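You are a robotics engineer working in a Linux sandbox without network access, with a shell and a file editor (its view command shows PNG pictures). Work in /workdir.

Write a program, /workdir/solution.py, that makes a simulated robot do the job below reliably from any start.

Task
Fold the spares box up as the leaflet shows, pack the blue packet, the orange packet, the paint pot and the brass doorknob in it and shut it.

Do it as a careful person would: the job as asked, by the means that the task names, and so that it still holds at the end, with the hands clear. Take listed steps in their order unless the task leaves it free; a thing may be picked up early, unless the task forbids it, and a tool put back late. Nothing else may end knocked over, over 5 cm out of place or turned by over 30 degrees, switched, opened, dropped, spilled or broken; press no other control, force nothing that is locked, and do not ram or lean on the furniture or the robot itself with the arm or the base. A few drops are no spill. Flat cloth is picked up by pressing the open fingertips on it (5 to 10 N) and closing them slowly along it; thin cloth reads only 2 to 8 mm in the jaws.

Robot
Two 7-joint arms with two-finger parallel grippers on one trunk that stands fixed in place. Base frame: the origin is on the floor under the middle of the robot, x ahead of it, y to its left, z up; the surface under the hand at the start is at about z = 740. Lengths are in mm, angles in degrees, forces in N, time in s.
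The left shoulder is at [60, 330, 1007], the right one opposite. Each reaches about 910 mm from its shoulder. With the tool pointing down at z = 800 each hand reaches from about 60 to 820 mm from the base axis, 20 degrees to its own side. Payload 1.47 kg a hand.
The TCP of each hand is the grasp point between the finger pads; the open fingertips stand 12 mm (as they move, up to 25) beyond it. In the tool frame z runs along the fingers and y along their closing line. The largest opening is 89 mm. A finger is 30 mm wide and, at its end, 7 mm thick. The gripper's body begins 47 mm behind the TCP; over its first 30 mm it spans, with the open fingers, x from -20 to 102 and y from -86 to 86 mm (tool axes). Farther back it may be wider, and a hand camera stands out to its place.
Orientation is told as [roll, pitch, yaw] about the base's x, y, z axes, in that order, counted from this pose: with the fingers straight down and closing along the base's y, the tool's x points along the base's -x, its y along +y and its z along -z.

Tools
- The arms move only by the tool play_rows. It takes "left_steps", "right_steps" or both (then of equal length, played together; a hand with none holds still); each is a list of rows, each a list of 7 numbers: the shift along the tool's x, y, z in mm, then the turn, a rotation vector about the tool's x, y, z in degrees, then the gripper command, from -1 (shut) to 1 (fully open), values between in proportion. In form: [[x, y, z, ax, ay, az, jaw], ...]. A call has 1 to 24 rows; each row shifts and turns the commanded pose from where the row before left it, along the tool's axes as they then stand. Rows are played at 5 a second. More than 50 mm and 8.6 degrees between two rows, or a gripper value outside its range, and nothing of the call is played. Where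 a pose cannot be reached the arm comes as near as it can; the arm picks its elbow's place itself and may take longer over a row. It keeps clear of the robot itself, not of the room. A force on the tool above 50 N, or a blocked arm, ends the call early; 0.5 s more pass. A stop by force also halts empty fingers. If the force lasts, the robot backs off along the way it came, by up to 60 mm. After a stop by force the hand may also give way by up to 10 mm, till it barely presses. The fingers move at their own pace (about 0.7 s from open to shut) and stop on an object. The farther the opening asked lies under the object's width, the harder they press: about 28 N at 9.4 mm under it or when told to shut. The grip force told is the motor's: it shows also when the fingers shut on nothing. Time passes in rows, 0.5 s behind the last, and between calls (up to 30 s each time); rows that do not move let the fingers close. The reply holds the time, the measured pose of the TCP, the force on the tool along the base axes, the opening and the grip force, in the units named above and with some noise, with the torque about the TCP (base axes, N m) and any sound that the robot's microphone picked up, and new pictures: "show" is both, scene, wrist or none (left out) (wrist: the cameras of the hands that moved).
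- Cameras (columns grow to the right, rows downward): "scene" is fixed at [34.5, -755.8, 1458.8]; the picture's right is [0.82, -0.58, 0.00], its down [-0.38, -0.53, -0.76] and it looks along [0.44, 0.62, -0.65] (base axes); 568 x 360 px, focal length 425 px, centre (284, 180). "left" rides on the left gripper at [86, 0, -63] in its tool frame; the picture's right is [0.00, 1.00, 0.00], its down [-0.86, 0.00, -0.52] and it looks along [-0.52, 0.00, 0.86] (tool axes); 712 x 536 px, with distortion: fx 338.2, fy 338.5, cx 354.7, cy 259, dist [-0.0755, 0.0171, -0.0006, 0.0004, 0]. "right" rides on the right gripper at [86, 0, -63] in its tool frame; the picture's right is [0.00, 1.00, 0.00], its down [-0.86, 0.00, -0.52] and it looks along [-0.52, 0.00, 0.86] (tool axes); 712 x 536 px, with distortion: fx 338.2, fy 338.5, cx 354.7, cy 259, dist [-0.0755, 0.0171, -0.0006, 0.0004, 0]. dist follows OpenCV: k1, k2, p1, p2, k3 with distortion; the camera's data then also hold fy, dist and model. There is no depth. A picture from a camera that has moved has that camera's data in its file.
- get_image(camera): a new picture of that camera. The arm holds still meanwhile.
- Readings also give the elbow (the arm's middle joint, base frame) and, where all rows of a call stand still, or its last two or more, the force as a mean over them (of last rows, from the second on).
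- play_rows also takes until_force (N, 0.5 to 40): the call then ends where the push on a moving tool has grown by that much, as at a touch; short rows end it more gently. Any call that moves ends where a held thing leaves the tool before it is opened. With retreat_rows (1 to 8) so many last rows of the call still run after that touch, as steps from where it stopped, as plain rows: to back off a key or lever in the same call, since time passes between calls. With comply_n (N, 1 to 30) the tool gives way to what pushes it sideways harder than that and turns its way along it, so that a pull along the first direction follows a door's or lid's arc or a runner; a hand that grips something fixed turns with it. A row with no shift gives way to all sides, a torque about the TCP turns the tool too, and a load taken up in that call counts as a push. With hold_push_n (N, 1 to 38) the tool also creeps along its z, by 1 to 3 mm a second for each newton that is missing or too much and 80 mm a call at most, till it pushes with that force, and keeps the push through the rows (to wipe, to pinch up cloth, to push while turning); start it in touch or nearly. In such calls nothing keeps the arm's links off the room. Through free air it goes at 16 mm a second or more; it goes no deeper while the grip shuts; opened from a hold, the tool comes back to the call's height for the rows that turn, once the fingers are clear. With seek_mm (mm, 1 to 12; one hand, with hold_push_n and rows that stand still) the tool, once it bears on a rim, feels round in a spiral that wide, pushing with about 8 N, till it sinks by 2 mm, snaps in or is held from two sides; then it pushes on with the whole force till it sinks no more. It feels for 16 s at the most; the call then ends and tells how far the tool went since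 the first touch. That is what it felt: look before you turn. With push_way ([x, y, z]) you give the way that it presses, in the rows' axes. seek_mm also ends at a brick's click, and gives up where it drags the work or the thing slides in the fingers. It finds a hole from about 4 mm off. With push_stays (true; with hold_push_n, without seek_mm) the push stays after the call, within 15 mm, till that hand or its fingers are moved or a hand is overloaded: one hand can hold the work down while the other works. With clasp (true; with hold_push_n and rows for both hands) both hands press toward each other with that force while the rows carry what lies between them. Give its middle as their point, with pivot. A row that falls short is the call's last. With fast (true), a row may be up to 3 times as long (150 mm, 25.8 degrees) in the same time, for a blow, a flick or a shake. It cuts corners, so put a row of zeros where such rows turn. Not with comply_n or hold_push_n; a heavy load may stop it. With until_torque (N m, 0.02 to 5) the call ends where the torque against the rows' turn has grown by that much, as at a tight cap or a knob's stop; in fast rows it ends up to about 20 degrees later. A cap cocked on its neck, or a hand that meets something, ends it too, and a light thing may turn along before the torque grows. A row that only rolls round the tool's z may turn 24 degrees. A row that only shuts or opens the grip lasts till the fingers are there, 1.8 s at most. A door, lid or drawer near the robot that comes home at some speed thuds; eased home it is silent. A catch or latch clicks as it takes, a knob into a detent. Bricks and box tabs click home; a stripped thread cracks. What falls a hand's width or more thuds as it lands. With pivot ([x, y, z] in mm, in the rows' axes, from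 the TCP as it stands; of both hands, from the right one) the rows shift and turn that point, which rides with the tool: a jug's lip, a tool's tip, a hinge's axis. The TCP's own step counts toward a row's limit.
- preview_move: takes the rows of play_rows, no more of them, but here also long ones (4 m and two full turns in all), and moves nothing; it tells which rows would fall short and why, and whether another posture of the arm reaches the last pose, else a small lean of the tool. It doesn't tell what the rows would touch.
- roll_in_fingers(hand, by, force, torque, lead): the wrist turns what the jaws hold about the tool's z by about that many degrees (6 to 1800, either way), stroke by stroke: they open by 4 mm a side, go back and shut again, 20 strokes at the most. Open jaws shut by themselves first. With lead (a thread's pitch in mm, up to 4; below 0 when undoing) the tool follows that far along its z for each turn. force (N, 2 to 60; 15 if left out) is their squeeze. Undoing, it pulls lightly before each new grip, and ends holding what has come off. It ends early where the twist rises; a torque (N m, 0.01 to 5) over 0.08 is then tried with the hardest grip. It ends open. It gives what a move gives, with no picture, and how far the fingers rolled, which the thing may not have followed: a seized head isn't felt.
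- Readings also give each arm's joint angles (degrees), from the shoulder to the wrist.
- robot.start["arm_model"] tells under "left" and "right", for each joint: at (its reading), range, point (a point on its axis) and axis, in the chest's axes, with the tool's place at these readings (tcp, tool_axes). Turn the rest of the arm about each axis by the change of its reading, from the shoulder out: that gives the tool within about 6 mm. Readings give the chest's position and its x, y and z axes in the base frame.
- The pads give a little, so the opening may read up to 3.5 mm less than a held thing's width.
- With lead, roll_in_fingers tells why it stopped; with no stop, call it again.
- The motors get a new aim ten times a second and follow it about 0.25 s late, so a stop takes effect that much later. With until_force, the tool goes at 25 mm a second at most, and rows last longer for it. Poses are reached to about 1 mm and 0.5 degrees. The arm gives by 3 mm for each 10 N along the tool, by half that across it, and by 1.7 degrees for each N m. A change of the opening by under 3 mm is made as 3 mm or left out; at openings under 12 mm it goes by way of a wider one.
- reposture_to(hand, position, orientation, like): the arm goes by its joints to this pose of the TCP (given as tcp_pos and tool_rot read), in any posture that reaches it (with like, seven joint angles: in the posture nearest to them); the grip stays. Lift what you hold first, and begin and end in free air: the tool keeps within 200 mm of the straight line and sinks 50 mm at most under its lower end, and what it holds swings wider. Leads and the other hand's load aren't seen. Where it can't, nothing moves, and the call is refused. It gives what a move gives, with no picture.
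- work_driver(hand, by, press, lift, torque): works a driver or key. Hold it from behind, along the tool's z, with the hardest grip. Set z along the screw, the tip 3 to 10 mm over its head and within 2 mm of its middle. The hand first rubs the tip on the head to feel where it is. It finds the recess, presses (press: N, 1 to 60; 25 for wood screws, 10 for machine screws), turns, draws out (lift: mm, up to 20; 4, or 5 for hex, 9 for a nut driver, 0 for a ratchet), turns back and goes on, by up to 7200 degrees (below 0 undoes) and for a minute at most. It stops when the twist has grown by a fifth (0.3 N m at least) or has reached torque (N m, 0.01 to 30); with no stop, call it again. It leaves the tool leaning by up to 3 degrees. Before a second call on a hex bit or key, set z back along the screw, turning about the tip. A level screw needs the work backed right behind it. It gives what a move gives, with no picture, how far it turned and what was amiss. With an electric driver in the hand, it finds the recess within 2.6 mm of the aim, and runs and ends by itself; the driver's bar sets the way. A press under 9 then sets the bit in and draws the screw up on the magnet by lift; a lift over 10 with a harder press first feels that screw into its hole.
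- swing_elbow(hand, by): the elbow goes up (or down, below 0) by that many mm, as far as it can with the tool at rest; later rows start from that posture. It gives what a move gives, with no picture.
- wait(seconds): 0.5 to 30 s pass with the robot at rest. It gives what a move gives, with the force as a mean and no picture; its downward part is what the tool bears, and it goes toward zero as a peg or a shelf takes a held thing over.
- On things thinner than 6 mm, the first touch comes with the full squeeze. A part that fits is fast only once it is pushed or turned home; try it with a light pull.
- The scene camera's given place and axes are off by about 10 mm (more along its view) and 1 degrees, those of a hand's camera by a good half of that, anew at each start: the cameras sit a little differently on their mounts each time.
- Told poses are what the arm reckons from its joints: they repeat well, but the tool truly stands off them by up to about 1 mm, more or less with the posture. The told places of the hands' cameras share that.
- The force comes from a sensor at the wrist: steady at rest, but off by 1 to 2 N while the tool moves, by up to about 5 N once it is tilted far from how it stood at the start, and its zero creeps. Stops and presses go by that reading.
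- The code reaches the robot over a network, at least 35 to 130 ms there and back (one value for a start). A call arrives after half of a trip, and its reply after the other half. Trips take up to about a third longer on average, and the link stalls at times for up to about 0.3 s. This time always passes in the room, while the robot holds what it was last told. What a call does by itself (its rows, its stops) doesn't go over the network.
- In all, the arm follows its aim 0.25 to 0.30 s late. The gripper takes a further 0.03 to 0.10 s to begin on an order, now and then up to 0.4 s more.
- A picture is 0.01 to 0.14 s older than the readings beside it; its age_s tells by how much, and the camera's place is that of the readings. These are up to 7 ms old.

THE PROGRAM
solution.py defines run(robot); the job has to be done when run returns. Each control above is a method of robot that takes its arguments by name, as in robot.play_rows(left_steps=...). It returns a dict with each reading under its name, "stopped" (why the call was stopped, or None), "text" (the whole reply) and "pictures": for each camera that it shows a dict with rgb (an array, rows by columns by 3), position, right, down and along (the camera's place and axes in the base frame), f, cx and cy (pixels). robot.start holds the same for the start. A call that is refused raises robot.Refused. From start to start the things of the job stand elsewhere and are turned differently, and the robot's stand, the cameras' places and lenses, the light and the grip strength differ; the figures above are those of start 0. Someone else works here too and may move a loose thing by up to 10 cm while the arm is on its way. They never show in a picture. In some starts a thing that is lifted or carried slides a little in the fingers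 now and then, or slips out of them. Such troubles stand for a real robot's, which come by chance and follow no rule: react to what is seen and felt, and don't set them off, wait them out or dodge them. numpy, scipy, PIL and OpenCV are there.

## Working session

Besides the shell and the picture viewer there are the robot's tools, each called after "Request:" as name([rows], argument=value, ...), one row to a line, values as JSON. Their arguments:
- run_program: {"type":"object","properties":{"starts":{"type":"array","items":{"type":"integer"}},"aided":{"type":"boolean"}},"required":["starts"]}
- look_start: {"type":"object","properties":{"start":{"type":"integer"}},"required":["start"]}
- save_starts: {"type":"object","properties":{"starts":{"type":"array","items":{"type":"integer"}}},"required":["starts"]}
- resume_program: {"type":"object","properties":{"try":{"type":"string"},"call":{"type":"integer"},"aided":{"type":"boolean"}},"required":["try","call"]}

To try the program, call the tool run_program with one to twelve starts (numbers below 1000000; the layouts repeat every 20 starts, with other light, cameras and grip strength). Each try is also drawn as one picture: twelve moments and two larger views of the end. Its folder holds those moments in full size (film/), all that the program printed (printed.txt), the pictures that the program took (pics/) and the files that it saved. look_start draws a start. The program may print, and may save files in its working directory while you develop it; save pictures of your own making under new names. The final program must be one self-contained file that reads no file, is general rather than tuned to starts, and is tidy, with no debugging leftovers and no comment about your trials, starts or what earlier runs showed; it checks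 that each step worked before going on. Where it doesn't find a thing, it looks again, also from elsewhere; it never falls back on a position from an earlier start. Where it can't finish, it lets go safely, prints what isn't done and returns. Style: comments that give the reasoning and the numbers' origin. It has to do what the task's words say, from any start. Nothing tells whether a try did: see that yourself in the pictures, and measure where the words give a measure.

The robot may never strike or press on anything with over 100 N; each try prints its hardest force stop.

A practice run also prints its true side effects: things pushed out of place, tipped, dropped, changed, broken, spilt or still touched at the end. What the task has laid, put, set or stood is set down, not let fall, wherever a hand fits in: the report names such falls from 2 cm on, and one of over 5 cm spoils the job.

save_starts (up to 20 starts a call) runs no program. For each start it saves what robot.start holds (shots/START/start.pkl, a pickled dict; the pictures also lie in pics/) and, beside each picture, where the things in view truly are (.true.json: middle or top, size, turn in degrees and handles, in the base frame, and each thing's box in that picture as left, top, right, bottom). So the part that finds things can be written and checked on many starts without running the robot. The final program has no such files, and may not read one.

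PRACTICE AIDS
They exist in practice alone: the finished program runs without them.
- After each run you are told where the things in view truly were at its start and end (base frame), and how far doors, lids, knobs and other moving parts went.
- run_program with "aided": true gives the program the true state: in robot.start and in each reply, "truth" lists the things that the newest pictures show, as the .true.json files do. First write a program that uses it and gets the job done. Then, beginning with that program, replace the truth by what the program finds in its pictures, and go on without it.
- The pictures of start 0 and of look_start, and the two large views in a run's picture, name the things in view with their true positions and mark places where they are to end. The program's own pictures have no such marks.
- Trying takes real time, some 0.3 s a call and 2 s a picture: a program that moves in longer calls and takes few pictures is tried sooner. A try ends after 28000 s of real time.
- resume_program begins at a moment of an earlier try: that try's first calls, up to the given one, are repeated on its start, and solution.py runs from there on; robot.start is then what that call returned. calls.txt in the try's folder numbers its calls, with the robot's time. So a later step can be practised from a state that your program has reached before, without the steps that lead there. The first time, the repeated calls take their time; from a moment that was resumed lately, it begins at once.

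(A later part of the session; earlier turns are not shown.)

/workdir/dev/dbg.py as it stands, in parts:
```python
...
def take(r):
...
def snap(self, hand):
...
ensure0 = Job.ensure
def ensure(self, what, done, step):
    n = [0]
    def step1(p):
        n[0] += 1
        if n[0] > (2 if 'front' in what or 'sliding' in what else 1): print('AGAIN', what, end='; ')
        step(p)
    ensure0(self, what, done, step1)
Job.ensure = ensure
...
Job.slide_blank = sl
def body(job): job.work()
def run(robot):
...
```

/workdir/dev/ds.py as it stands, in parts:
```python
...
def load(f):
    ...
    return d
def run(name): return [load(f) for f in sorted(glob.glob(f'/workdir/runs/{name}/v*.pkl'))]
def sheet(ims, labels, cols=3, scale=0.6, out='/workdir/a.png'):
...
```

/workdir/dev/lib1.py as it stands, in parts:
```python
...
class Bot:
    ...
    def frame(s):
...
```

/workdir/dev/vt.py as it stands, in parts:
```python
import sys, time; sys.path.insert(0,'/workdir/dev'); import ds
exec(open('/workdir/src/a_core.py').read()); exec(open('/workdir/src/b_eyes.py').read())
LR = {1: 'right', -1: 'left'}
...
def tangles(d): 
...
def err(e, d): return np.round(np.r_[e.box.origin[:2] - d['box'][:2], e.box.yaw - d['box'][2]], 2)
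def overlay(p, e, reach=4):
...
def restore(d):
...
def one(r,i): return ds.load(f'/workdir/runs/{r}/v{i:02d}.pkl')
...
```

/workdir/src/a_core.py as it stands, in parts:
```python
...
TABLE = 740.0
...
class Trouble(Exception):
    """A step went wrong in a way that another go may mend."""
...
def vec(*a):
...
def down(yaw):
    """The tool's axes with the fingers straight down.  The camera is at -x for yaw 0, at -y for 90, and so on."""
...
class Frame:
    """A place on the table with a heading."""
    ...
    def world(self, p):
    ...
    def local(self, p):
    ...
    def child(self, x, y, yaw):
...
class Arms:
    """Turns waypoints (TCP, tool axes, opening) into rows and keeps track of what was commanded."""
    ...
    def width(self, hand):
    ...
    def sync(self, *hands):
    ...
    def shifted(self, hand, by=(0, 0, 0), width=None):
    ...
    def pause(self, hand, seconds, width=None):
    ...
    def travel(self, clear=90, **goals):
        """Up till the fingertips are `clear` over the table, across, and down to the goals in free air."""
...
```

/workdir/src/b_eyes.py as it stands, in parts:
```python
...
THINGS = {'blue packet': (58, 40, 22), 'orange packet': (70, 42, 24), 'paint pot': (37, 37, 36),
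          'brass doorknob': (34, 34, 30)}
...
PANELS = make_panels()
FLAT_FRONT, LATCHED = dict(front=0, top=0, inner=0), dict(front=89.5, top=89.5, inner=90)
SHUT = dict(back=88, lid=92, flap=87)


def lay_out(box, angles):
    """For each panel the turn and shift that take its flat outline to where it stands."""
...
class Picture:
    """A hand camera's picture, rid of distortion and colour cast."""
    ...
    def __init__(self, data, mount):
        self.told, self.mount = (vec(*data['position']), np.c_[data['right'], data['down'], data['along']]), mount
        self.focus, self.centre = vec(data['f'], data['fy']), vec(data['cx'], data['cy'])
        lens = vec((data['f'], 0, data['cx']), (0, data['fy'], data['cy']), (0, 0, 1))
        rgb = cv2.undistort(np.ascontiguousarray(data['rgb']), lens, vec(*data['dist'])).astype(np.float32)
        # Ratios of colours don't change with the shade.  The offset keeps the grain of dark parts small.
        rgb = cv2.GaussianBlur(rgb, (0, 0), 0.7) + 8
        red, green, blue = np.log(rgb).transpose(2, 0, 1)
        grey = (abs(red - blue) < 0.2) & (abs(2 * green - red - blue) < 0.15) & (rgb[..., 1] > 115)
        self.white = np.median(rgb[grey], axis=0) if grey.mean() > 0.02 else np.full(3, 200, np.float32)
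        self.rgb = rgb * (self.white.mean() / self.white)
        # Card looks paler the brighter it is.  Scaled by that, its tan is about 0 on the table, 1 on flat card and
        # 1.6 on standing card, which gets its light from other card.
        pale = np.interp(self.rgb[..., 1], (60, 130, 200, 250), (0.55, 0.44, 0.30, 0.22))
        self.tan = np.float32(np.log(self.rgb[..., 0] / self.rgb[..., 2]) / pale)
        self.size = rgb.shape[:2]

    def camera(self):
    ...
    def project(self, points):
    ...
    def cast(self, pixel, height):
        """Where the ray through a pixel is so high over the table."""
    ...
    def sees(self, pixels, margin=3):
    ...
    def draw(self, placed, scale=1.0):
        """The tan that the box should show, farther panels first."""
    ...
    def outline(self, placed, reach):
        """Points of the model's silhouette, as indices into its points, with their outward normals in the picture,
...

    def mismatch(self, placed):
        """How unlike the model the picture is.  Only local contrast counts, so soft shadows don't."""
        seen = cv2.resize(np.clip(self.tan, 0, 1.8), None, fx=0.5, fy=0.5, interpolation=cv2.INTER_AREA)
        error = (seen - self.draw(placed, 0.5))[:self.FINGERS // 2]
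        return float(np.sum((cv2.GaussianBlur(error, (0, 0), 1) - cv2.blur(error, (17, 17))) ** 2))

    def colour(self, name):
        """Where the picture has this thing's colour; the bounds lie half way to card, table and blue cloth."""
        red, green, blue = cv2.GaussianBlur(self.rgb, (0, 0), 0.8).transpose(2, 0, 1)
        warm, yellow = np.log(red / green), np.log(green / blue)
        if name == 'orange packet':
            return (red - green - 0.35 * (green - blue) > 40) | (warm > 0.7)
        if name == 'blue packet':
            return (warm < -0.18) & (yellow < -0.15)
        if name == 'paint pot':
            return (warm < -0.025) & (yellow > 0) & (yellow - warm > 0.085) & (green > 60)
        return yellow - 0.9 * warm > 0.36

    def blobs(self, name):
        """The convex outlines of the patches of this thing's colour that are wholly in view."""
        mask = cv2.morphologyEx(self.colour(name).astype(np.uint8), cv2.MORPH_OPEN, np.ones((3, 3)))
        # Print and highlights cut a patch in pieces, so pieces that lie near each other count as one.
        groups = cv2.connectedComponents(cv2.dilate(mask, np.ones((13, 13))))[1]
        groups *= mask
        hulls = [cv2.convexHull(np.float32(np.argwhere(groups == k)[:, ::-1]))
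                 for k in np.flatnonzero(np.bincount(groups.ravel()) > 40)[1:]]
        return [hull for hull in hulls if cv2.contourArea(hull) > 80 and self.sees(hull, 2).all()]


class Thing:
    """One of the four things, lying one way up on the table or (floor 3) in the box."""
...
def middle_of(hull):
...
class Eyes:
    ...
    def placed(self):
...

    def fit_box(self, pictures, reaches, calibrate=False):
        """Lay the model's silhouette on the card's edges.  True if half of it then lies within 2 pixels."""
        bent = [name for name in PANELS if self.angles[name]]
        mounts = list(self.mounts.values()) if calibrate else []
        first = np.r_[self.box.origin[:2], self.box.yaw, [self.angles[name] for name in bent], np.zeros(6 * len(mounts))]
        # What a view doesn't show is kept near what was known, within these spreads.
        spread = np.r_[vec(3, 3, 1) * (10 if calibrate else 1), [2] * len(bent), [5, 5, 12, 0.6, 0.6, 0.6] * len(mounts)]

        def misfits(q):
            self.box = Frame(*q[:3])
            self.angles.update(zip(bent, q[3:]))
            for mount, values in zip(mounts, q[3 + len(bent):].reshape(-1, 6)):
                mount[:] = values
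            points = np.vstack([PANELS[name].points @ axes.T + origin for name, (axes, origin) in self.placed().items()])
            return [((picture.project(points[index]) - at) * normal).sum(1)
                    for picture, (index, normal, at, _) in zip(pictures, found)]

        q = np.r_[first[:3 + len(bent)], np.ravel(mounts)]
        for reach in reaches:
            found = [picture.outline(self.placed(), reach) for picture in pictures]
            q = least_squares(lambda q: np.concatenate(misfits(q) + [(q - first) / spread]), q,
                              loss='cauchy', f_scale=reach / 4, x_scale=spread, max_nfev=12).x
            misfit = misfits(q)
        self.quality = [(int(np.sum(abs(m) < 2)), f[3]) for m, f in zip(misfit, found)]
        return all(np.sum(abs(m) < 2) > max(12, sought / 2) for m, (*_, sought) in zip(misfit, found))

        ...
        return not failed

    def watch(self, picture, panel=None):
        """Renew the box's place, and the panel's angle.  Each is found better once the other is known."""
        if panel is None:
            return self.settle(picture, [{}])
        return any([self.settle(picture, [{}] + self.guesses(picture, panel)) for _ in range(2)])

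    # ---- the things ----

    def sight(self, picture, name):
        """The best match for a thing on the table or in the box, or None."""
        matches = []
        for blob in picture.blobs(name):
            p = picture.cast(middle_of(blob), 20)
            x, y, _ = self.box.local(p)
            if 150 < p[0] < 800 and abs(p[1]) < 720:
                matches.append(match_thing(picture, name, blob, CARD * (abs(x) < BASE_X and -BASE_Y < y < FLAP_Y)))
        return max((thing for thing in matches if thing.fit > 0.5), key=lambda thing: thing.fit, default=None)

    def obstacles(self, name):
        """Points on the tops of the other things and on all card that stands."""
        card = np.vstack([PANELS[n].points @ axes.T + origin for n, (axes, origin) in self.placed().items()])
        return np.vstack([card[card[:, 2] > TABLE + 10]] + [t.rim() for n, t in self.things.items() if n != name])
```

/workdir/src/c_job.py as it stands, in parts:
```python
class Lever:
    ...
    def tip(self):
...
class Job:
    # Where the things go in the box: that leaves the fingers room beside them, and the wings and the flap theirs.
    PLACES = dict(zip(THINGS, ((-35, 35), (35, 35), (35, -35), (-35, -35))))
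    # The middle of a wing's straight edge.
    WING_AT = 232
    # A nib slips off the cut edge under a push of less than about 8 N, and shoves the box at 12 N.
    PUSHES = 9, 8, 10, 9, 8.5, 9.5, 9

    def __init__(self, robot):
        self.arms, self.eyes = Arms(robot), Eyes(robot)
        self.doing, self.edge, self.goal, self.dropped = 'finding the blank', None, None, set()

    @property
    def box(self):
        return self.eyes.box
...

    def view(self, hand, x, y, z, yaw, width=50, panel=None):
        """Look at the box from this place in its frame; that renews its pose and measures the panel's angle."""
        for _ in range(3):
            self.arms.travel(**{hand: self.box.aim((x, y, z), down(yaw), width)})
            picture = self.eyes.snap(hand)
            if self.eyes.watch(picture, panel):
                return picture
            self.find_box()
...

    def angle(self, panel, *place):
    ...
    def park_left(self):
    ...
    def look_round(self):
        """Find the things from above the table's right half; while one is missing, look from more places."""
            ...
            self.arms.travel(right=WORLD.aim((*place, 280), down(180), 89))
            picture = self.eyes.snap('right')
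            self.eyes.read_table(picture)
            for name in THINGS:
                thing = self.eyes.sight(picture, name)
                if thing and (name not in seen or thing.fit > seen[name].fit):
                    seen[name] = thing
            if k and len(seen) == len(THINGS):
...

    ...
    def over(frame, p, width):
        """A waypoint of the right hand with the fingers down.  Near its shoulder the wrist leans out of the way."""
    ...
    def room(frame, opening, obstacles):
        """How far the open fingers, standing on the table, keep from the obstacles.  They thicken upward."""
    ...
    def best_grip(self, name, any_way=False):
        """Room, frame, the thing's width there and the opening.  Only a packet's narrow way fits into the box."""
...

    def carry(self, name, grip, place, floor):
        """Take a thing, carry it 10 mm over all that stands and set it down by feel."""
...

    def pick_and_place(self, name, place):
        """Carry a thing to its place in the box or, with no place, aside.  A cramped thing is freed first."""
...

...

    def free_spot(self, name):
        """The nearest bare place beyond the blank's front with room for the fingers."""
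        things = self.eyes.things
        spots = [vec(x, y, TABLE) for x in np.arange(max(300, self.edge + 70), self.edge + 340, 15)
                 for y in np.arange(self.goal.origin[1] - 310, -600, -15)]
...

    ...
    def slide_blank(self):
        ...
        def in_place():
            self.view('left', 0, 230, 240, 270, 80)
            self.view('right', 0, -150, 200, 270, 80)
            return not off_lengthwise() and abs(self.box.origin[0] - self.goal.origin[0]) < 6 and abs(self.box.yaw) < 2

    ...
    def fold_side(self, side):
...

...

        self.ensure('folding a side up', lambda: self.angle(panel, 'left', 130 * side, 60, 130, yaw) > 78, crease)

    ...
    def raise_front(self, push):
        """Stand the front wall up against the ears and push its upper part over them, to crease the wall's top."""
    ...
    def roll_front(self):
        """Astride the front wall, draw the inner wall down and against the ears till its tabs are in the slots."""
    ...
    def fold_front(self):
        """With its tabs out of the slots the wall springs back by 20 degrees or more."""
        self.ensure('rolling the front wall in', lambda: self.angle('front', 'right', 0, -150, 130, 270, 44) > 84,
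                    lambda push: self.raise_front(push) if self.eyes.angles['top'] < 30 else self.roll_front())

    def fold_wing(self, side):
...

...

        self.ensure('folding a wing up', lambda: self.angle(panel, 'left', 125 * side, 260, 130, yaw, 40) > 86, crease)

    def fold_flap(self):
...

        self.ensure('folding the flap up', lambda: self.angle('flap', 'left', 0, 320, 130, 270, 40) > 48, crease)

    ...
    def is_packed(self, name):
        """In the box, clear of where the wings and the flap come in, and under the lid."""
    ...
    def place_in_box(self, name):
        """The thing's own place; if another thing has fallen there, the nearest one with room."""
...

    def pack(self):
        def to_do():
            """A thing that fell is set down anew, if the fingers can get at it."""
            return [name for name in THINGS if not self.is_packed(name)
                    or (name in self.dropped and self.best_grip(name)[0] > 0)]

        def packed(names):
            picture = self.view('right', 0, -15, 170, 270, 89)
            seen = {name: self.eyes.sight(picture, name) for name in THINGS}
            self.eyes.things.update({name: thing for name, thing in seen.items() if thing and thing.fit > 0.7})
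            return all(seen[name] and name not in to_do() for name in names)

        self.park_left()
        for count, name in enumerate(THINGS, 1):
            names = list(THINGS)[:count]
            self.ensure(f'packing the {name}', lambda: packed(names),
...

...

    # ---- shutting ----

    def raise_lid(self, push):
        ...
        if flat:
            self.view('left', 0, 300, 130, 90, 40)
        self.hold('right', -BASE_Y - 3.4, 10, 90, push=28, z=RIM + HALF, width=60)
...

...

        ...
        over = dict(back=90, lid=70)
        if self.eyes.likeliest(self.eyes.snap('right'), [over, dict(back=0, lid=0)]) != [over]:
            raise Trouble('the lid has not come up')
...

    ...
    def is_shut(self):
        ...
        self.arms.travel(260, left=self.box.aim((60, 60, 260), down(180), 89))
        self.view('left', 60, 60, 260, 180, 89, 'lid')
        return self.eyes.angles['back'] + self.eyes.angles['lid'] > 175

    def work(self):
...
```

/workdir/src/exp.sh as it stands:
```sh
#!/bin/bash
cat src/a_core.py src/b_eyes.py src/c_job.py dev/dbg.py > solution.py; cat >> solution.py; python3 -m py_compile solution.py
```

View /workdir/a.png

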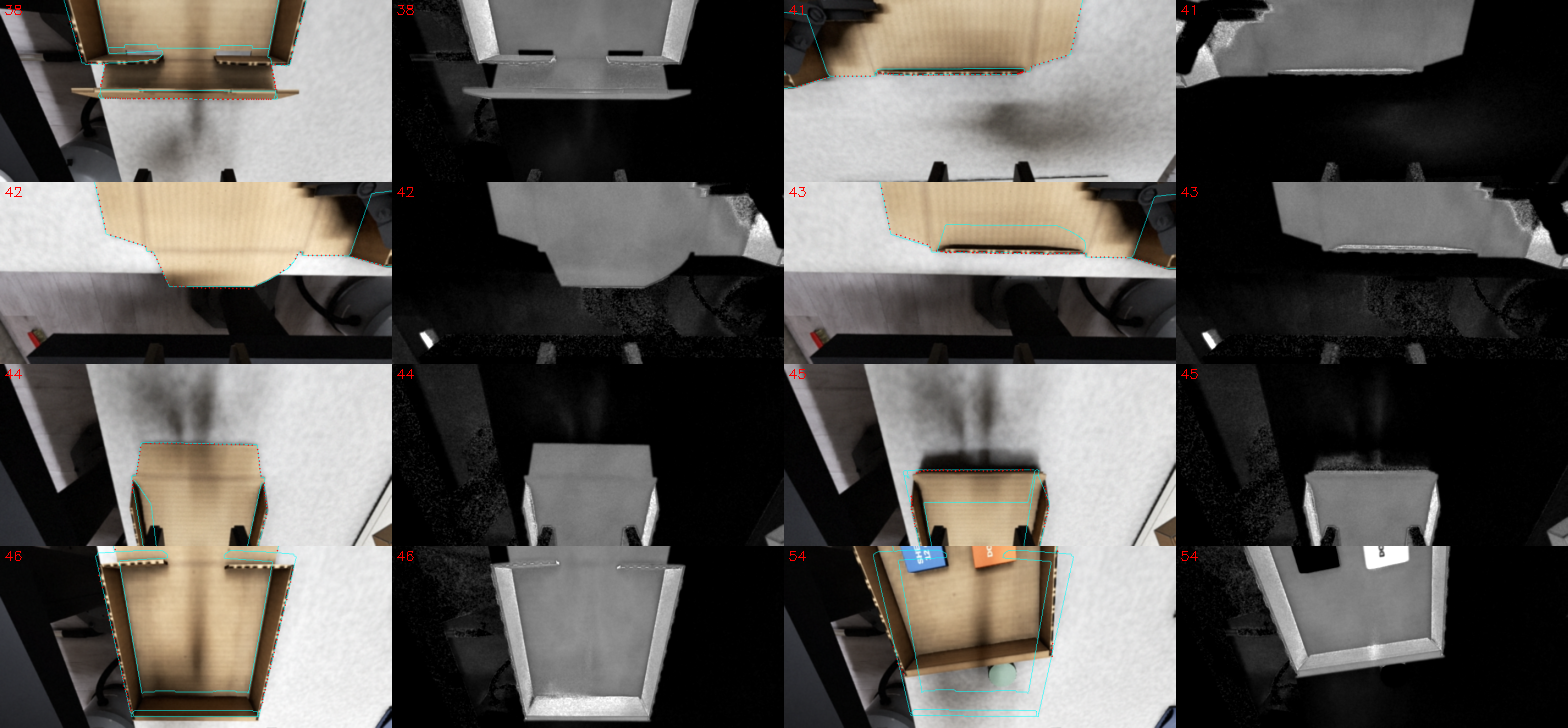

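```bash
cd /workdir && python3 - <<'EOF'
exec(open('/workdir/dev/vt.py').read())
np.set_printoptions(suppress=True, linewidth=220)
for r,i,u,v0,v1 in (('051_start0',45,300,150,215),('051_start0',43,330,105,145),('042_start2',40,300,160,225)):
    d=one(r,i); p=Picture(d['pic'],np.zeros(6))
    print(r,i); print(p.rgb[v0:v1:2,u-5:u+5,1].mean(1).round().astype(int)); print(np.log(p.rgb[v0:v1:2,u-5:u+5,0].mean(1)/p.rgb[v0:v1:2,u-5:u+5,2].mean(1)).round(2))
for i in range(46,58):
    d=one('051_start0',i); print(i,d['tag'],np.round(d['box']),{n[:4]:(d['now'][n]['centre']) for n in THINGS if n in d['now']}, {n[:4]:np.round(f[0]) .tolist() for n,f in d['state']['things'].items() if n=='paint pot'})
EOF
python3 - <<'EOF'
import sys; sys.path.insert(0,'/workdir/dev'); import ds
D=[ds.load(f'/workdir/runs/051_start0/v{i:02d}.pkl') for i in (49,50,51,52,53,54)]
ds.sheet([d['pic']['rgb'] for d in D],[49,50,51,52,53,54],3,.55)
EOF
grep -n "" runs/051_start0/calls.txt | sed -n 5,7p | cut -c1-300
```

```text
051_start0 45
[144 143 134 119 103  88  75  58  42  31  27  26  24  20  20  20  19  16  14  13  13  11  14  40  66 103 124 125 128 134 143 150 155]
[-0.   -0.01  0.    0.    0.01  0.03  0.05  0.09  0.13  0.21  0.27  0.29  0.3   0.36  0.31  0.23  0.24  0.24  0.23  0.26  0.16  0.11  0.47  0.54  0.57  0.49  0.44  0.43  0.41  0.42  0.41  0.4   0.41]
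051_start0 43
[157 152 145 136  80  24  16  14  55 120  76  74 189 215 217 221 224 226 228 228]
[ 0.37  0.38  0.38  0.37  0.43  0.82  0.74  0.83  0.52  0.37  0.43  0.14  0.   -0.01 -0.01 -0.01 -0.01 -0.01 -0.   -0.  ]
042_start2 40
[130 127 121 114 106  94  77  63  57  53  50  46  41  37  33  27  22  18  17  15  14  21  39  67 107 112 107 105 111 117 122 133 142]
[-0.02 -0.02 -0.02 -0.02 -0.01 -0.    0.02  0.04  0.05  0.06  0.07  0.07  0.08  0.1   0.11  0.16  0.16  0.16  0.15  0.15  0.24  0.55  0.65  0.57  0.45  0.45  0.47  0.44  0.41  0.4   0.42  0.41  0.41]
46 packing the blue packet [398. -52.   0.] {'blue': [539.0, -466.0, 751.0], 'oran': [368.0, -450.0, 752.0], 'pain': [584.0, -376.0, 758.0], 'bras': [466.0, -391.0, 755.0]} {'pain': [586.0, -376.0, 0.0]}
47 packing the blue packet [398. -53.   0.] {'blue': [539.0, -466.0, 751.0], 'oran': [368.0, -450.0, 752.0], 'pain': [584.0, -376.0, 758.0], 'bras': [466.0, -391.0, 755.0]} {'pain': [586.0, -376.0, 0.0]}
48 packing the blue packet [398. -52.   0.] {'blue': [363.0, -10.0, 754.0], 'oran': [368.0, -450.0, 752.0], 'pain': [584.0, -376.0, 758.0], 'bras': [466.0, -391.0, 755.0]} {'pain': [585.0, -377.0, 0.0]}
49 packing the orange packet [398. -52.   0.] {'blue': [363.0, -10.0, 754.0], 'oran': [368.0, -450.0, 752.0], 'pain': [584.0, -376.0, 758.0], 'bras': [466.0, -391.0, 755.0]} {'pain': [585.0, -377.0, 0.0]}
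50 packing the orange packet [398. -53.   0.] {'blue': [363.0, -10.0, 754.0], 'oran': [368.0, -450.0, 752.0], 'pain': [584.0, -376.0, 758.0], 'bras': [466.0, -391.0, 755.0]} {'pain': [585.0, -377.0, 0.0]}
51 packing the orange packet [398. -52.   0.] {'blue': [363.0, -10.0, 754.0], 'oran': [433.0, -11.0, 755.0], 'pain': [584.0, -376.0, 758.0], 'bras': [466.0, -391.0, 755.0]} {'pain': [585.0, -377.0, 0.0]}
52 packing the paint pot [398. -52.   0.] {'blue': [363.0, -10.0, 754.0], 'oran': [433.0, -11.0, 755.0], 'pain': [584.0, -376.0, 758.0], 'bras': [466.0, -391.0, 755.0]} {'pain': [585.0, -377.0, 0.0]}
53 packing the paint pot [398. -53.   0.] {'blue': [363.0, -10.0, 754.0], 'oran': [433.0, -11.0, 755.0], 'pain': [584.0, -376.0, 758.0], 'bras': [466.0, -391.0, 755.0]} {'pain': [585.0, -377.0, 0.0]}
54 packing the paint pot [385.  27.  10.] {'blue': [344.0, 61.0, 754.0], 'oran': [413.0, 72.0, 755.0], 'pain': [434.0, -81.0, 758.0], 'bras': [466.0, -391.0, 755.0]} {'pain': [586.0, -376.0, 0.0]}
55 packing the paint pot [385.  27.  10.] {'blue': [344.0, 61.0, 754.0], 'oran': [413.0, 72.0, 755.0], 'pain': [434.0, -81.0, 758.0], 'bras': [466.0, -391.0, 755.0]} {'pain': [586.0, -376.0, 0.0]}
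56 packing the paint pot [385.  27.  10.] {'blue': [344.0, 61.0, 754.0], 'oran': [413.0, 72.0, 755.0], 'pain': [434.0, -81.0, 758.0], 'bras': [466.0, -391.0, 755.0]} {'pain': [586.0, -376.0, 0.0]}
57 packing the paint pot [385.  27.  10.] {'blue': [344.0, 61.0, 754.0], 'oran': [413.0, 72.0, 755.0], 'pain': [434.0, -81.0, 758.0], 'bras': [466.0, -391.0, 755.0]} {'pain': [586.0, -376.0, 0.0]}
5:5 8.7 s get_image
6:6 12.6 s play_rows
7:7 12.7 s get_image
```

View /workdir/a.png

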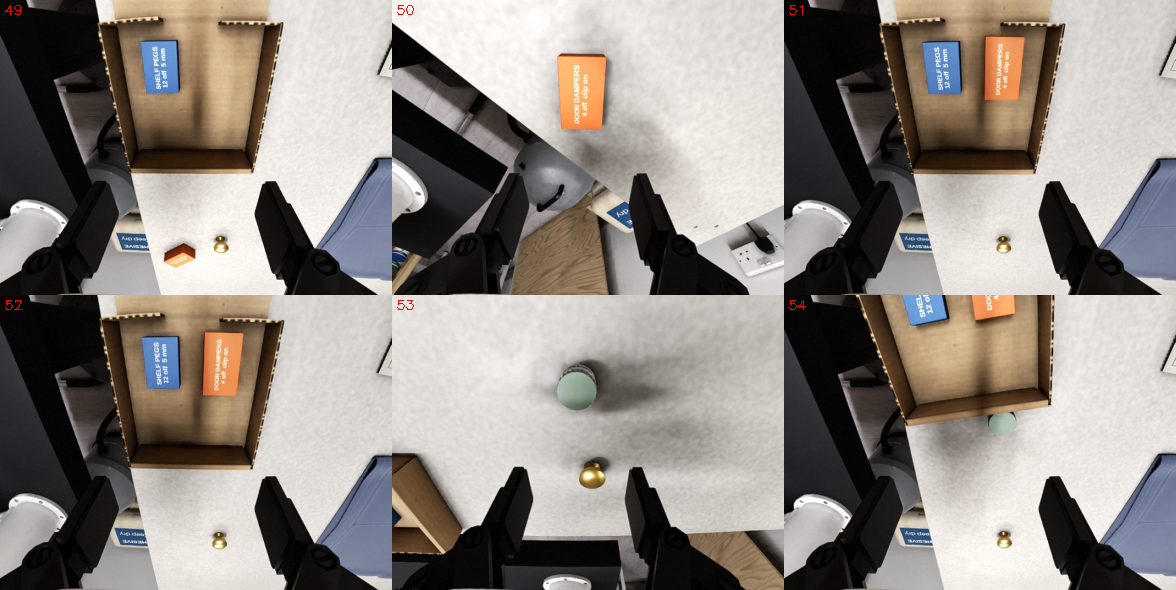

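```bash
cd /workdir && python3 - <<'EOF'
s=open('src/b_eyes.py').read()
s=s.replace("pale = np.interp(self.rgb[..., 1], (60, 130, 200, 250), (0.55, 0.44, 0.30, 0.22))","pale = np.interp(self.rgb[..., 1], (20, 60, 130, 200, 250), (0.68, 0.53, 0.44, 0.30, 0.22))")
a=s.index('    def mismatch(self, placed):'); b=s.index('    def colour(self, name):')
s=s[:a]+'''    def mismatch(self, placed):
        """How unlike the model's silhouette the card in the picture is."""
        error = np.clip((self.small - 0.4) / 0.4, 0, 1) - np.minimum(self.draw(placed, 0.5), 1)
        return float(np.sum(error[:self.FINGERS // 2] ** 2))

    def shading_mismatch(self, placed):
        """The same for card that is seen against other card.  Only local contrast counts, so soft shadows don't."""
        error = (self.small - self.draw(placed, 0.5))[:self.FINGERS // 2]
        return float(np.sum((cv2.GaussianBlur(error, (0, 0), 1) - cv2.blur(error, (17, 17))) ** 2))

'''+s[b:]
s=s.replace("        self.size = rgb.shape[:2]\n","        self.small = cv2.resize(np.clip(self.tan, 0, 1.8), None, fx=0.5, fy=0.5, interpolation=cv2.INTER_AREA)\n        self.size = rgb.shape[:2]\n")
s=s.replace('''        """The convex outlines of the patches of this thing's colour that are wholly in view."""''','''        """The convex outlines of the patches of this thing's colour."""''')
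s=s.replace("return [hull for hull in hulls if cv2.contourArea(hull) > 80 and self.sees(hull, 2).all()]\n",'''return [hull for hull in hulls if cv2.contourArea(hull) > 80]

    def held(self, name, middle):
        """Where the picture shows the thing that the fingers hold with its middle there, or None."""
        aim = tuple(map(float, self.project(middle)))
        near = [hull for hull in self.blobs(name) if cv2.pointPolygonTest(hull, aim, True) > -40]
        return middle_of(max(near, key=cv2.contourArea)) if near else None
''')
s=s.replace("if 150 < p[0] < 800 and abs(p[1]) < 720:","if picture.sees(blob, 2).all() and 150 < p[0] < 800 and abs(p[1]) < 720:")
a=s.index('    def fit_box(self'); b=s.index('    # ---- the things ----')
s=s[:a]+'''    def fit_box(self, pictures, reaches, free=(), calibrate=False):
        """Lay the model's silhouette on the card's edges.  True if half of it then lies within 2 pixels.

        The unknowns are the box's pose, the free panels' angles and, to calibrate, the cameras' mounts."""
        mounts = list(self.mounts.values()) if calibrate else []
        first = np.r_[self.box.origin[:2], self.box.yaw, [self.angles[name] for name in free], np.zeros(6 * len(mounts))]
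        # What a view doesn't show stays near what was known: a change by so much weighs as one pixel's misfit.
        spread = np.r_[vec(0.7, 0.7, 0.3) * (40 if calibrate else 1), [3] * len(free), [5, 5, 12, 0.6, 0.6, 0.6] * len(mounts)]

        def misfits(q):
            self.box = Frame(*q[:3])
            self.angles.update(zip(free, q[3:]))
            for mount, values in zip(mounts, q[3 + len(free):].reshape(-1, 6)):
                mount[:] = values
            points = np.vstack([PANELS[name].points @ axes.T + origin for name, (axes, origin) in self.placed().items()])
            return [((picture.project(points[index]) - at) * normal).sum(1)
                    for picture, (index, normal, at, _) in zip(pictures, found)]

        def cost(q):
            """Edges that are far from the model belong to something else, and count less (Cauchy's loss)."""
            misfit = np.concatenate(misfits(q)) * 4 / reach
            return np.r_[np.sign(misfit) * np.sqrt(np.log1p(misfit ** 2)) * reach / 4, (q - first) / spread]

        q = np.r_[first[:3 + len(free)], np.ravel(mounts)]
        for reach in reaches:
            found = [picture.outline(self.placed(), reach) for picture in pictures]
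            q = least_squares(cost, q, x_scale=spread, max_nfev=12).x
            left_over = misfits(q)
        self.quality = [(int(np.sum(abs(m) < 2)), f[3]) for m, f in zip(left_over, found)]
        return all(np.sum(abs(m) < 2) > max(12, sought / 2) for m, (*_, sought) in zip(left_over, found))

    def likeliest(self, mismatch, candidates, count=1):
        """The sets of angles that make the model look most like a picture."""
        return sorted(candidates, key=lambda c: mismatch(lay_out(self.box, {**self.angles, **c})))[:count]

    def guesses(self, picture, panel):
        """How far a panel may be bent.  A side's ears splay as it goes over; the front has three creases."""
        def scan(name, low, high, fixed):
            return self.likeliest(picture.mismatch, [{**fixed, name: a} for a in range(low, high + 1, 3)])[0]

        if panel == 'front':
            bends = [dict(front=a, top=b, inner=c) for a in (15, 30, 42, 52, 62, 72, 80) for b in (0, 20, 40, 55, 70, 85)
                     for c in (0, 7, 30, 50, 70) if c <= b <= 2 * a]
            return self.likeliest(picture.mismatch, bends, 3) + [FLAT_FRONT, LATCHED]
        if panel == 'lid':
            bends = [dict(back=a, lid=b) for a in range(0, 91, 6) for b in range(0, 85, 6) if b < 2 * a + 20]
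            return self.likeliest(picture.mismatch, bends, 3) + [FLAT_LID, SHUT]
        if panel[0] == 'side':
            ears = [('ear', panel[1], end) for end in (1, -1)]
            guess, = self.likeliest(picture.mismatch, [{panel: a, **dict.fromkeys(ears, ear * (a > 60))}
                                                       for a in range(0, 106, 3) for ear in (0, -15, -30)])
            return [scan(ears[1], -72, 12, scan(ears[0], -72, 12, guess))]
        if panel[0] == 'ear':
            return self.likeliest(picture.shading_mismatch, [{panel: a} for a in range(-72, 121, 3)])
        return [scan(panel, 0, 114, {}), {panel: 0}]

    def settle(self, picture, guesses):
        """Fit the model from each of these sets of angles.  The best outcome is like the picture and moves little."""
        box, angles, outcomes = self.box, self.angles, []
        # Till the front wall holds them, standing sides lean a little this way and that.
        loose = [name for name in SIDES if angles[name] and angles['front'] < 84]
        for guess in guesses:
            self.box, self.angles = box, {**angles, **guess}
            fits = self.fit_box([picture], (14, 7, 4), [name for name in PANELS if guess.get(name) or name in loose])
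            moved = np.sum((self.box.origin - box.origin) ** 2)
            outcomes.append((not fits, picture.mismatch(self.placed()) + 5 * moved, self.box, self.angles))
        failed, _, self.box, self.angles = min(outcomes, key=lambda outcome: outcome[:2])
        if failed:
            self.box, self.angles = box, angles
        return not failed

    def watch(self, picture, panel=None):
        """Renew the box's place, and the panel's angle.  Each is found better once the other is known."""
        return any([self.settle(picture, self.guesses(picture, panel) if panel else [{}]) for _ in range(2)])

'''+s[b:]
s=s.replace("SHUT = dict(back=88, lid=92, flap=87)\n","FLAT_LID, SHUT = dict(back=0, lid=0), dict(back=88, lid=92, flap=87)\nSIDES = ('side', 1), ('side', -1)\n")
open('src/b_eyes.py','w').write(s)

s=open('src/c_job.py').read()
def rep(a,b,n=1):
    global s
    assert s.count(a)>=1,a
    s=s.replace(a,b)
rep('''    def ensure(self, what, done, step):
        """Repeat a step, which is told how hard to pry, till a look shows that it is done."""
        for push in (*self.PUSHES, None):''','''    def ensure(self, what, done, step, rounds=2):
        """Repeat a step, which is told how hard to pry, till a look shows that it is done."""
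        for push in (*self.PUSHES * rounds, None):''')
rep("PUSHES = 9, 8, 10, 9, 8.5, 9.5, 9","PUSHES = 9, 8.3, 9.7")
rep('''    def view(self, hand, x, y, z, yaw, width=50, panel=None):''','''    def view(self, hand, x, y, z, yaw, panel=None):''')
rep("self.arms.travel(**{hand: self.box.aim((x, y, z), down(yaw), width)})","self.arms.travel(**{hand: self.box.aim((x, y, z), down(yaw), 80)})")
rep("self.view('left', 0, 230, 240, 270, 80)","self.view('left', 0, 230, 240, 270)")
rep("self.view('right', 0, -150, 200, 270, 80)","self.view('right', 0, -150, 200, 270)")
rep("'left', 130 * side, 60, 130, yaw)","'left', 100 * side, 60, 140, yaw)")
rep('''        self.ensure('rolling the front wall in', lambda: self.angle('front', 'right', 0, -150, 130, 270, 44) > 84,
                    lambda push: self.raise_front(push) if self.eyes.angles['top'] < 30 else self.roll_front())
''','''        def latched():
            self.arms.travel(left=self.box.aim((0, 300, 150), down(270), 80))
            return self.angle('front', 'right', 0, -70, 200, 180) > 84

        self.ensure('rolling the front wall in', latched,
                    lambda push: self.raise_front(push) if self.eyes.angles['top'] < 30 else self.roll_front(), 3)
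        self.eyes.angles.update(LATCHED | dict.fromkeys(SIDES, 90))
''')
rep("self.angle(panel, 'left', 125 * side, 260, 130, yaw, 40) > 86","self.angle(panel, 'left', 0, 262, 160, 270) > 86")
rep("self.angle('flap', 'left', 0, 320, 130, 270, 40) > 48","self.angle('flap', 'left', 0, 262, 160, 270) > 48")
rep("self.view('left', 0, 300, 130, 90, 40)","self.view('left', 0, 300, 150, 90)")
rep("self.view('left', 60, 60, 260, 180, 89, 'lid')","self.view('left', 60, 60, 260, 180, 'lid')")
rep("self.eyes.likeliest(self.eyes.snap('right'), [over, dict(back=0, lid=0)])","self.eyes.likeliest(self.eyes.snap('right').mismatch, [over, FLAT_LID])")
a=s.index('    def carry(self'); b=s.index('    def pick_and_place(self')
s=s[:a]+'''    def take(self, name, here, width, opening):
        """Grip a thing; the opening that holds it."""
        # 4 mm under the width holds with 10 to 19 N, which the cartons bear.  The round brass needs and bears more.
        arms, shut = self.arms, width - (10 if name == 'brass doorknob' else 4)
        arms.travel(right=self.over(here, (0, 0, 70), opening))
        low = self.over(here, (0, 0, self.eyes.things[name].floor + 5), shut)
        if arms.move(20, right=(*low[:2], opening), until_force=8):
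            raise Trouble('the fingers came down on something')
        arms.pause('right', 1, shut)
        if arms.width('right') < shut + 1.2:
            raise Trouble('the grip is empty')
        return shut

    def carry(self, name, grip, place, floor):
        """Carry a thing 10 mm over all that stands, and set it down by feel."""
        arms, thing, (_, here, width, opening) = self.arms, self.eyes.things[name], grip
        shut, top = self.take(name, here, width, opening), self.eyes.obstacles(name)[:, 2].max() - TABLE + 15

        def go(*frames):
            arms.move(30, right=[self.over(frame, (0, 0, top), shut) for frame in frames], carrying=True)

        def seen_at():
            return self.eyes.snap('right').held(name, arms.tip('right') + 10 * Z)

        def lower(frame, floor):
            arms.move(5, right=self.over(frame, (0, 0, floor), shut), until_force=3, carrying=True)
            arms.sync('right')
            return arms.tip('right')[2] - TABLE - floor

        self.dropped.add(name)
        if floor:
            # A thing that has slid in the fingers would catch on the wall; 8 pixels are 4 mm.  It is taken anew.
            before, gate = seen_at(), self.free_spot(name, self.box.child(0, -165, 0))
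            go(here, gate)
            after = seen_at()
            if before is not None and after is not None and np.linalg.norm(after - before) < 8:
                go(place)
                if lower(place, floor) > 22:
                    go(place, gate)
                    place, floor = gate, 0
            else:
                place, floor = gate, 0
        else:
            go(here, place)
        if not floor:
            lower(place, 0)
        if arms.width('right') > shut + 1.2:
            self.dropped.remove(name)
        arms.pause('right', 0.6, width + 14)
        arms.move(right=arms.shifted('right', 75 * Z))
        self.eyes.things[name] = Thing(place.child(0, 0, thing.frame.yaw - here.yaw), thing.size, floor)

'''+s[b:]
rep('''    def free_spot(self, name):
        """The nearest bare place beyond the blank's front with room for the fingers."""
        things = self.eyes.things
''','''    def gate(self, name):
        """A place in front of the box, as far from the other things as may be."""
        obstacles = self.eyes.obstacles(name)
        return max((self.box.child(x, y, 270) for y in (-165, -195) for x in (0, 35, 70, 105)),
                   key=lambda frame: min(self.room(frame, 70, obstacles), 30))

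    def free_spot(self, name):
        """The nearest bare place beyond the blank's front with room for the fingers."""
        things = self.eyes.things
''')
rep("self.free_spot(name, self.box.child(0, -165, 0))","self.gate(name)")
a=s.index('    def pack(self):'); b=s.index('    # ---- shutting ----')
s=s[:a]+'''    def pack(self):
        """In the task's order.  A thing that fell into the box is set down anew, if the fingers can get at it."""
        def packed():
            picture = self.view('right', 0, -10, 220, 270)
            seen = self.eyes.note_things(picture)
            to_do[:] = [name for name in THINGS if name not in seen or not self.is_packed(name)
                        or (name in self.dropped and self.best_grip(name)[0] > 0)]
            self.doing = 'packing the ' + ', '.join(to_do)
            return not to_do

        to_do = []
        self.park_left()
        self.ensure('packing', packed, lambda _: self.pick_and_place(to_do[0], self.place_in_box(to_do[0])), 7)

'''+s[b:]
rep('''            picture = self.eyes.snap('right')
            seen = {other: self.eyes.sight(picture, other) for other in THINGS}
            self.eyes.things.update({other: thing for other, thing in seen.items() if thing and thing.fit > 0.7})
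            if seen[name] is not self.eyes.things[name]:
                self.look_round()
            elif np.linalg.norm(seen[name].frame.origin - frame.origin) < 25:''','''            if name not in self.eyes.note_things(self.eyes.snap('right')):
                self.look_round()
            elif np.linalg.norm(self.eyes.things[name].frame.origin - frame.origin) < 25:''')
open('src/c_job.py','w').write(s)
s=open('src/b_eyes.py').read()
rep('''    def obstacles(self, name):''','''    def note_things(self, picture):
        """Take over the places of the things that the picture shows well, and tell which they are."""
        seen = {name: thing for name in THINGS if (thing := self.sight(picture, name)) and thing.fit > 0.7}
        self.things.update(seen)
        return seen

    def obstacles(self, name):''')
open('src/b_eyes.py','w').write(s)
s=open('dev/dbg.py').read()
rep("def ensure(self, what, done, step):","def ensure(self, what, done, step, *a):")
rep("ensure0(self, what, done, step1)","ensure0(self, what, done, step1, *a)")
rep("(2 if 'front' in what or 'sliding' in what else 1)","(2 if 'front' in what or 'sliding' in what else 4 if 'pack' in what else 1)")
rep("def body(job): job.work()",'''held0 = Picture.held
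def held(self, name, m):
    r = held0(self, name, m); D.h = getattr(D, 'h', []) + [r]
    if len(D.h) == 2: print(name[:3], 'none' if any(h is None for h in D.h) else round(np.linalg.norm(D.h[0] - D.h[1])), end='; '); D.h = []
    return r
Picture.held = held
take0 = Job.take
def take1(self, *a): D.h = []; return take0(self, *a)
Job.take = take1
move0 = Arms.move
def move(self, *a, **k):
    try: return move0(self, *a, **k)
    finally:
        if 'click' in self.reply['text']: print('click' * self.reply['text'].count('click'), end=' ')
Arms.move = move
def body(job): job.work()''')
open('dev/dbg.py','w').write(s)
EOF
cat > dev/replay.py <<'EOF'
exec(open('/workdir/dev/vt.py').read())
# replay the watches of a run with the present code, carrying the state along
np.set_printoptions(suppress=True, linewidth=200)
bad=[]
for r in sys.argv[1:]:
    D=ds.run(r); e=None; out=[]
    for i,d in enumerate(D):
        if 'panel' not in d: continue
        if e is None: e,_=restore(d)
        if np.linalg.norm(err(e,d))>12: e.box=Frame(*(vec(*d['box'])+(3,-3,1)))
        p=Picture(d['pic'],e.mounts[d['hand']]); tag=d['panel']; ta=tangles(d); t=time.time()
        ok=e.watch(p,tag); t=time.time()-t
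        if tag=='front' and e.angles['front']>84: e.angles.update(LATCHED|dict.fromkeys(SIDES,90))
        c=p.cast(vec(356,150),0); tb=Frame(*d['box']); le=(e.box.world(tb.local(c))-c)[:2]
        names={'front':['front','top','inner'],'lid':['back','lid']}.get(tag,[tag]) if tag else []
        isbad=not ok or abs(le).max()>2.5 or any(abs(e.angles[n]-ta[n])>6 for n in names if ta[n]>=0)
        if isbad or len(sys.argv)==2: out.append(f"{i}{d['hand'][0]}{'' if ok else '!!'} {le[0]:.1f},{le[1]:.1f},{err(e,d)[2]:.1f}"+''.join(f" {(n if isinstance(n,str) else n[0])[:2]} {e.angles[n]:.0f}/{ta[n]:.0f}" for n in names)+(f' {t:.0f}s' if t>2 else ''))
        if isbad: bad.append((overlay(p,e)[:330],f'{r} {i}'))
    print(r,' | '.join(out))
if bad: ds.sheet([b[0] for b in bad[:12]],[b[1] for b in bad[:12]],3,.65)
EOF
python3 dev/replay.py 051_start0
```

```text
051_start0 12l -1.3,1.0,0.6 ba -1/0 li 0/0 | 13l -1.4,1.1,0.2 | 14l -2.1,1.3,0.5 ba -1/0 li 0/0 | 15l -1.6,0.8,0.1 | 17l -1.7,1.0,0.5 ba -0/0 li 0/0 | 26l!! -1.0,-3.8,1.0 | 27r!! 5.2,-2.4,1.0 | 28l!! -1.1,-3.1,1.0 | 29r!! 5.2,-2.6,1.0 | 30l!! -1.1,-3.0,1.0 | 31r!! 5.2,-2.8,1.0 | 32l -0.9,-0.6,0.4 si 0/0 | 33l -1.0,-0.6,0.4 si 91/90 | 34l!! -1.0,-2.1,0.4 si 231/0 | 35l -0.3,-1.3,0.3 si 91/91 | 36l -0.5,1.2,-0.1 ea -41/-39 | 37l -0.7,1.0,-0.0 ea 90/90 | 38l -0.0,0.3,0.3 ea -36/-36 | 39l -0.4,0.0,0.5 ea 90/90 | 40r!! 4.1,1.4,0.7 ea -40/-39 | 41r!! 3.6,1.7,0.9 ea -40/90 | 42r!! 3.7,3.3,1.0 ea -36/-36 | 43r!! 3.8,3.2,1.1 ea -36/90 | 44r 0.9,-0.1,0.3 fr -2/0 to 4/0 in 0/0 | 45r 0.1,-1.2,0.2 fr 54/52 to 55/55 in 3/7 | 46r!! 0.2,-0.6,0.6 fr 54/89 to 55/90 in 3/89 | 47l -0.9,-0.0,0.3 wi 0/0 | 48l -1.0,-2.3,0.1 wi 98/97 | 49l -0.5,-2.5,0.4 wi 0/0 | 50l -1.4,-2.7,0.8 wi 114/98 | 51l -0.4,-1.4,0.3 fl 0/0 | 52l -1.7,-1.4,0.4 fl 64/66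 | 53r 1.0,0.0,0.2 | 55r 0.5,-0.2,-0.1 | 56r 0.7,0.0,0.2 | 58r 0.5,-0.1,0.3 | 59r 0.2,0.1,0.3 | 61r!! 4.0,-2.6,1.0 | 64r -0.4,0.0,0.2 | 71r -0.1,0.6,-0.1 | 72r -0.5,0.1,-0.1 | 74r -0.9,0.3,-0.1 | 81r -1.3,0.5,0.0 | 84r -0.5,-0.1,-0.0 | 85l -1.9,1.7,0.5 ba 0/0 li -1/0 | 86l -0.1,1.0,0.1 | 88l -2.0,1.2,0.6 ba 0/0 li -1/0 | 91l -1.8,1.9,0.7 ba 0/0 li -1/0 | 92l 0.2,0.7,0.2 | 94l -1.6,1.8,0.6 ba 0/0 li -1/0 | 95l -0.1,0.6,0.2 | 98l -0.6,0.3,0.3 | 101l -0.1,0.9,0.2 | 102l -1.2,1.1,0.5 ba 0/0 li 0/0 | 103l -1.4,1.5,0.2 | 105l!! -2.5,4.2,0.3 ba 0/0 li 0/0 | 106l!! -3.6,3.8,0.3
```

```bash
cd /workdir && sed -i "s#sorted(glob.glob(f'/workdir/runs/{name}/v\*.pkl'))#sorted(glob.glob(f'/workdir/runs/{name}/v*.pkl'), key=lambda f: (len(f), f))#" dev/ds.py && python3 dev/replay.py 051_start0
```

```text
051_start0 19l -1.2,0.6,0.2 | 20r 0.9,-0.5,0.3 | 21l -0.9,0.0,0.3 | 22r 0.5,-0.1,0.4 | 23l!! -1.9,-0.1,3.0 | 24r!! 16.8,0.6,3.0 | 25l!! 6.8,5.0,3.0 si 0/0 | 26l!! 8.1,2.9,2.2 si 0/90 | 27l 0.5,-0.6,0.3 si 11/0 | 28l -0.3,-0.1,0.3 si 91/91 | 29l -0.7,1.6,0.3 ea -41/-39 | 30l -0.2,0.0,0.8 ea 90/90 | 31l!! -0.2,1.4,0.8 ea 0/-36 | 32l!! 0.3,1.3,0.7 ea 0/90 | 33r!! 5.3,2.5,0.8 ea -39/-39 | 34r 0.7,2.6,0.2 ea 83/90 | 35r!! 0.7,3.0,0.3 ea 0/-36 | 36r 0.2,2.9,0.5 ea -45/90 | 37r 0.6,1.4,0.5 fr -2/0 to 8/0 in 0/0 | 38r 0.2,0.7,0.2 fr 51/52 to 58/55 in 5/7 | 39r -0.8,2.6,0.3 fr 90/89 to 90/90 in 90/89 | 40l -1.2,0.1,0.1 wi 0/0 | 41l -1.8,-0.1,0.1 wi 97/97 | 42l -0.2,-0.3,0.4 wi 0/0 | 43l -1.2,-0.7,0.8 wi 114/98 | 44l -0.5,-1.0,0.3 fl -0/0 | 45l -2.2,-1.3,0.4 fl 63/66 | 46r -0.1,0.0,0.2 | 48r -0.4,0.0,-0.0 | 49r 0.1,0.1,0.2 | 51r 0.1,-0.0,0.3 | 52r -0.1,0.2,0.3 | 54r -0.4,-0.0,0.4 | 57r -0.3,0.9,0.5 | 64r 0.4,1.7,0.5 | 65r -0.3,1.0,0.5 | 67r -0.6,1.3,0.5 | 74r -0.9,1.6,0.7 | 77r -0.4,1.5,0.3 |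 78l -1.5,-0.1,0.4 ba 0/0 li -1/0 | 79l -0.9,-0.3,0.3 | 81l -1.7,-0.5,0.5 ba -1/0 li 0/0 | 84l -1.3,-0.3,0.6 ba 0/0 li -1/0 | 85l -0.8,-0.7,0.3 | 87l -1.1,-0.3,0.5 ba -0/0 li 0/0 | 88l -0.9,-0.9,0.5 | 91l -1.5,-1.2,0.6 | 94l -1.0,-0.8,0.5 | 95l -1.0,0.2,0.5 ba 0/0 li 0/0 | 96l -1.7,1.0,0.2 | 98l -1.1,-0.2,0.5 ba 0/0 li 0/0 | 99l!! -2.8,-0.9,0.5 | 101l -1.0,-0.4,0.6 ba 0/0 li -0/0 | 102l!! -2.9,-1.1,0.5 | 103l -1.7,-0.1,0.5 ba 0/0 li -1/0 | 104l!! -3.3,-0.7,0.5 | 106l -1.4,-0.4,0.6 ba 0/0 li -0/0
```

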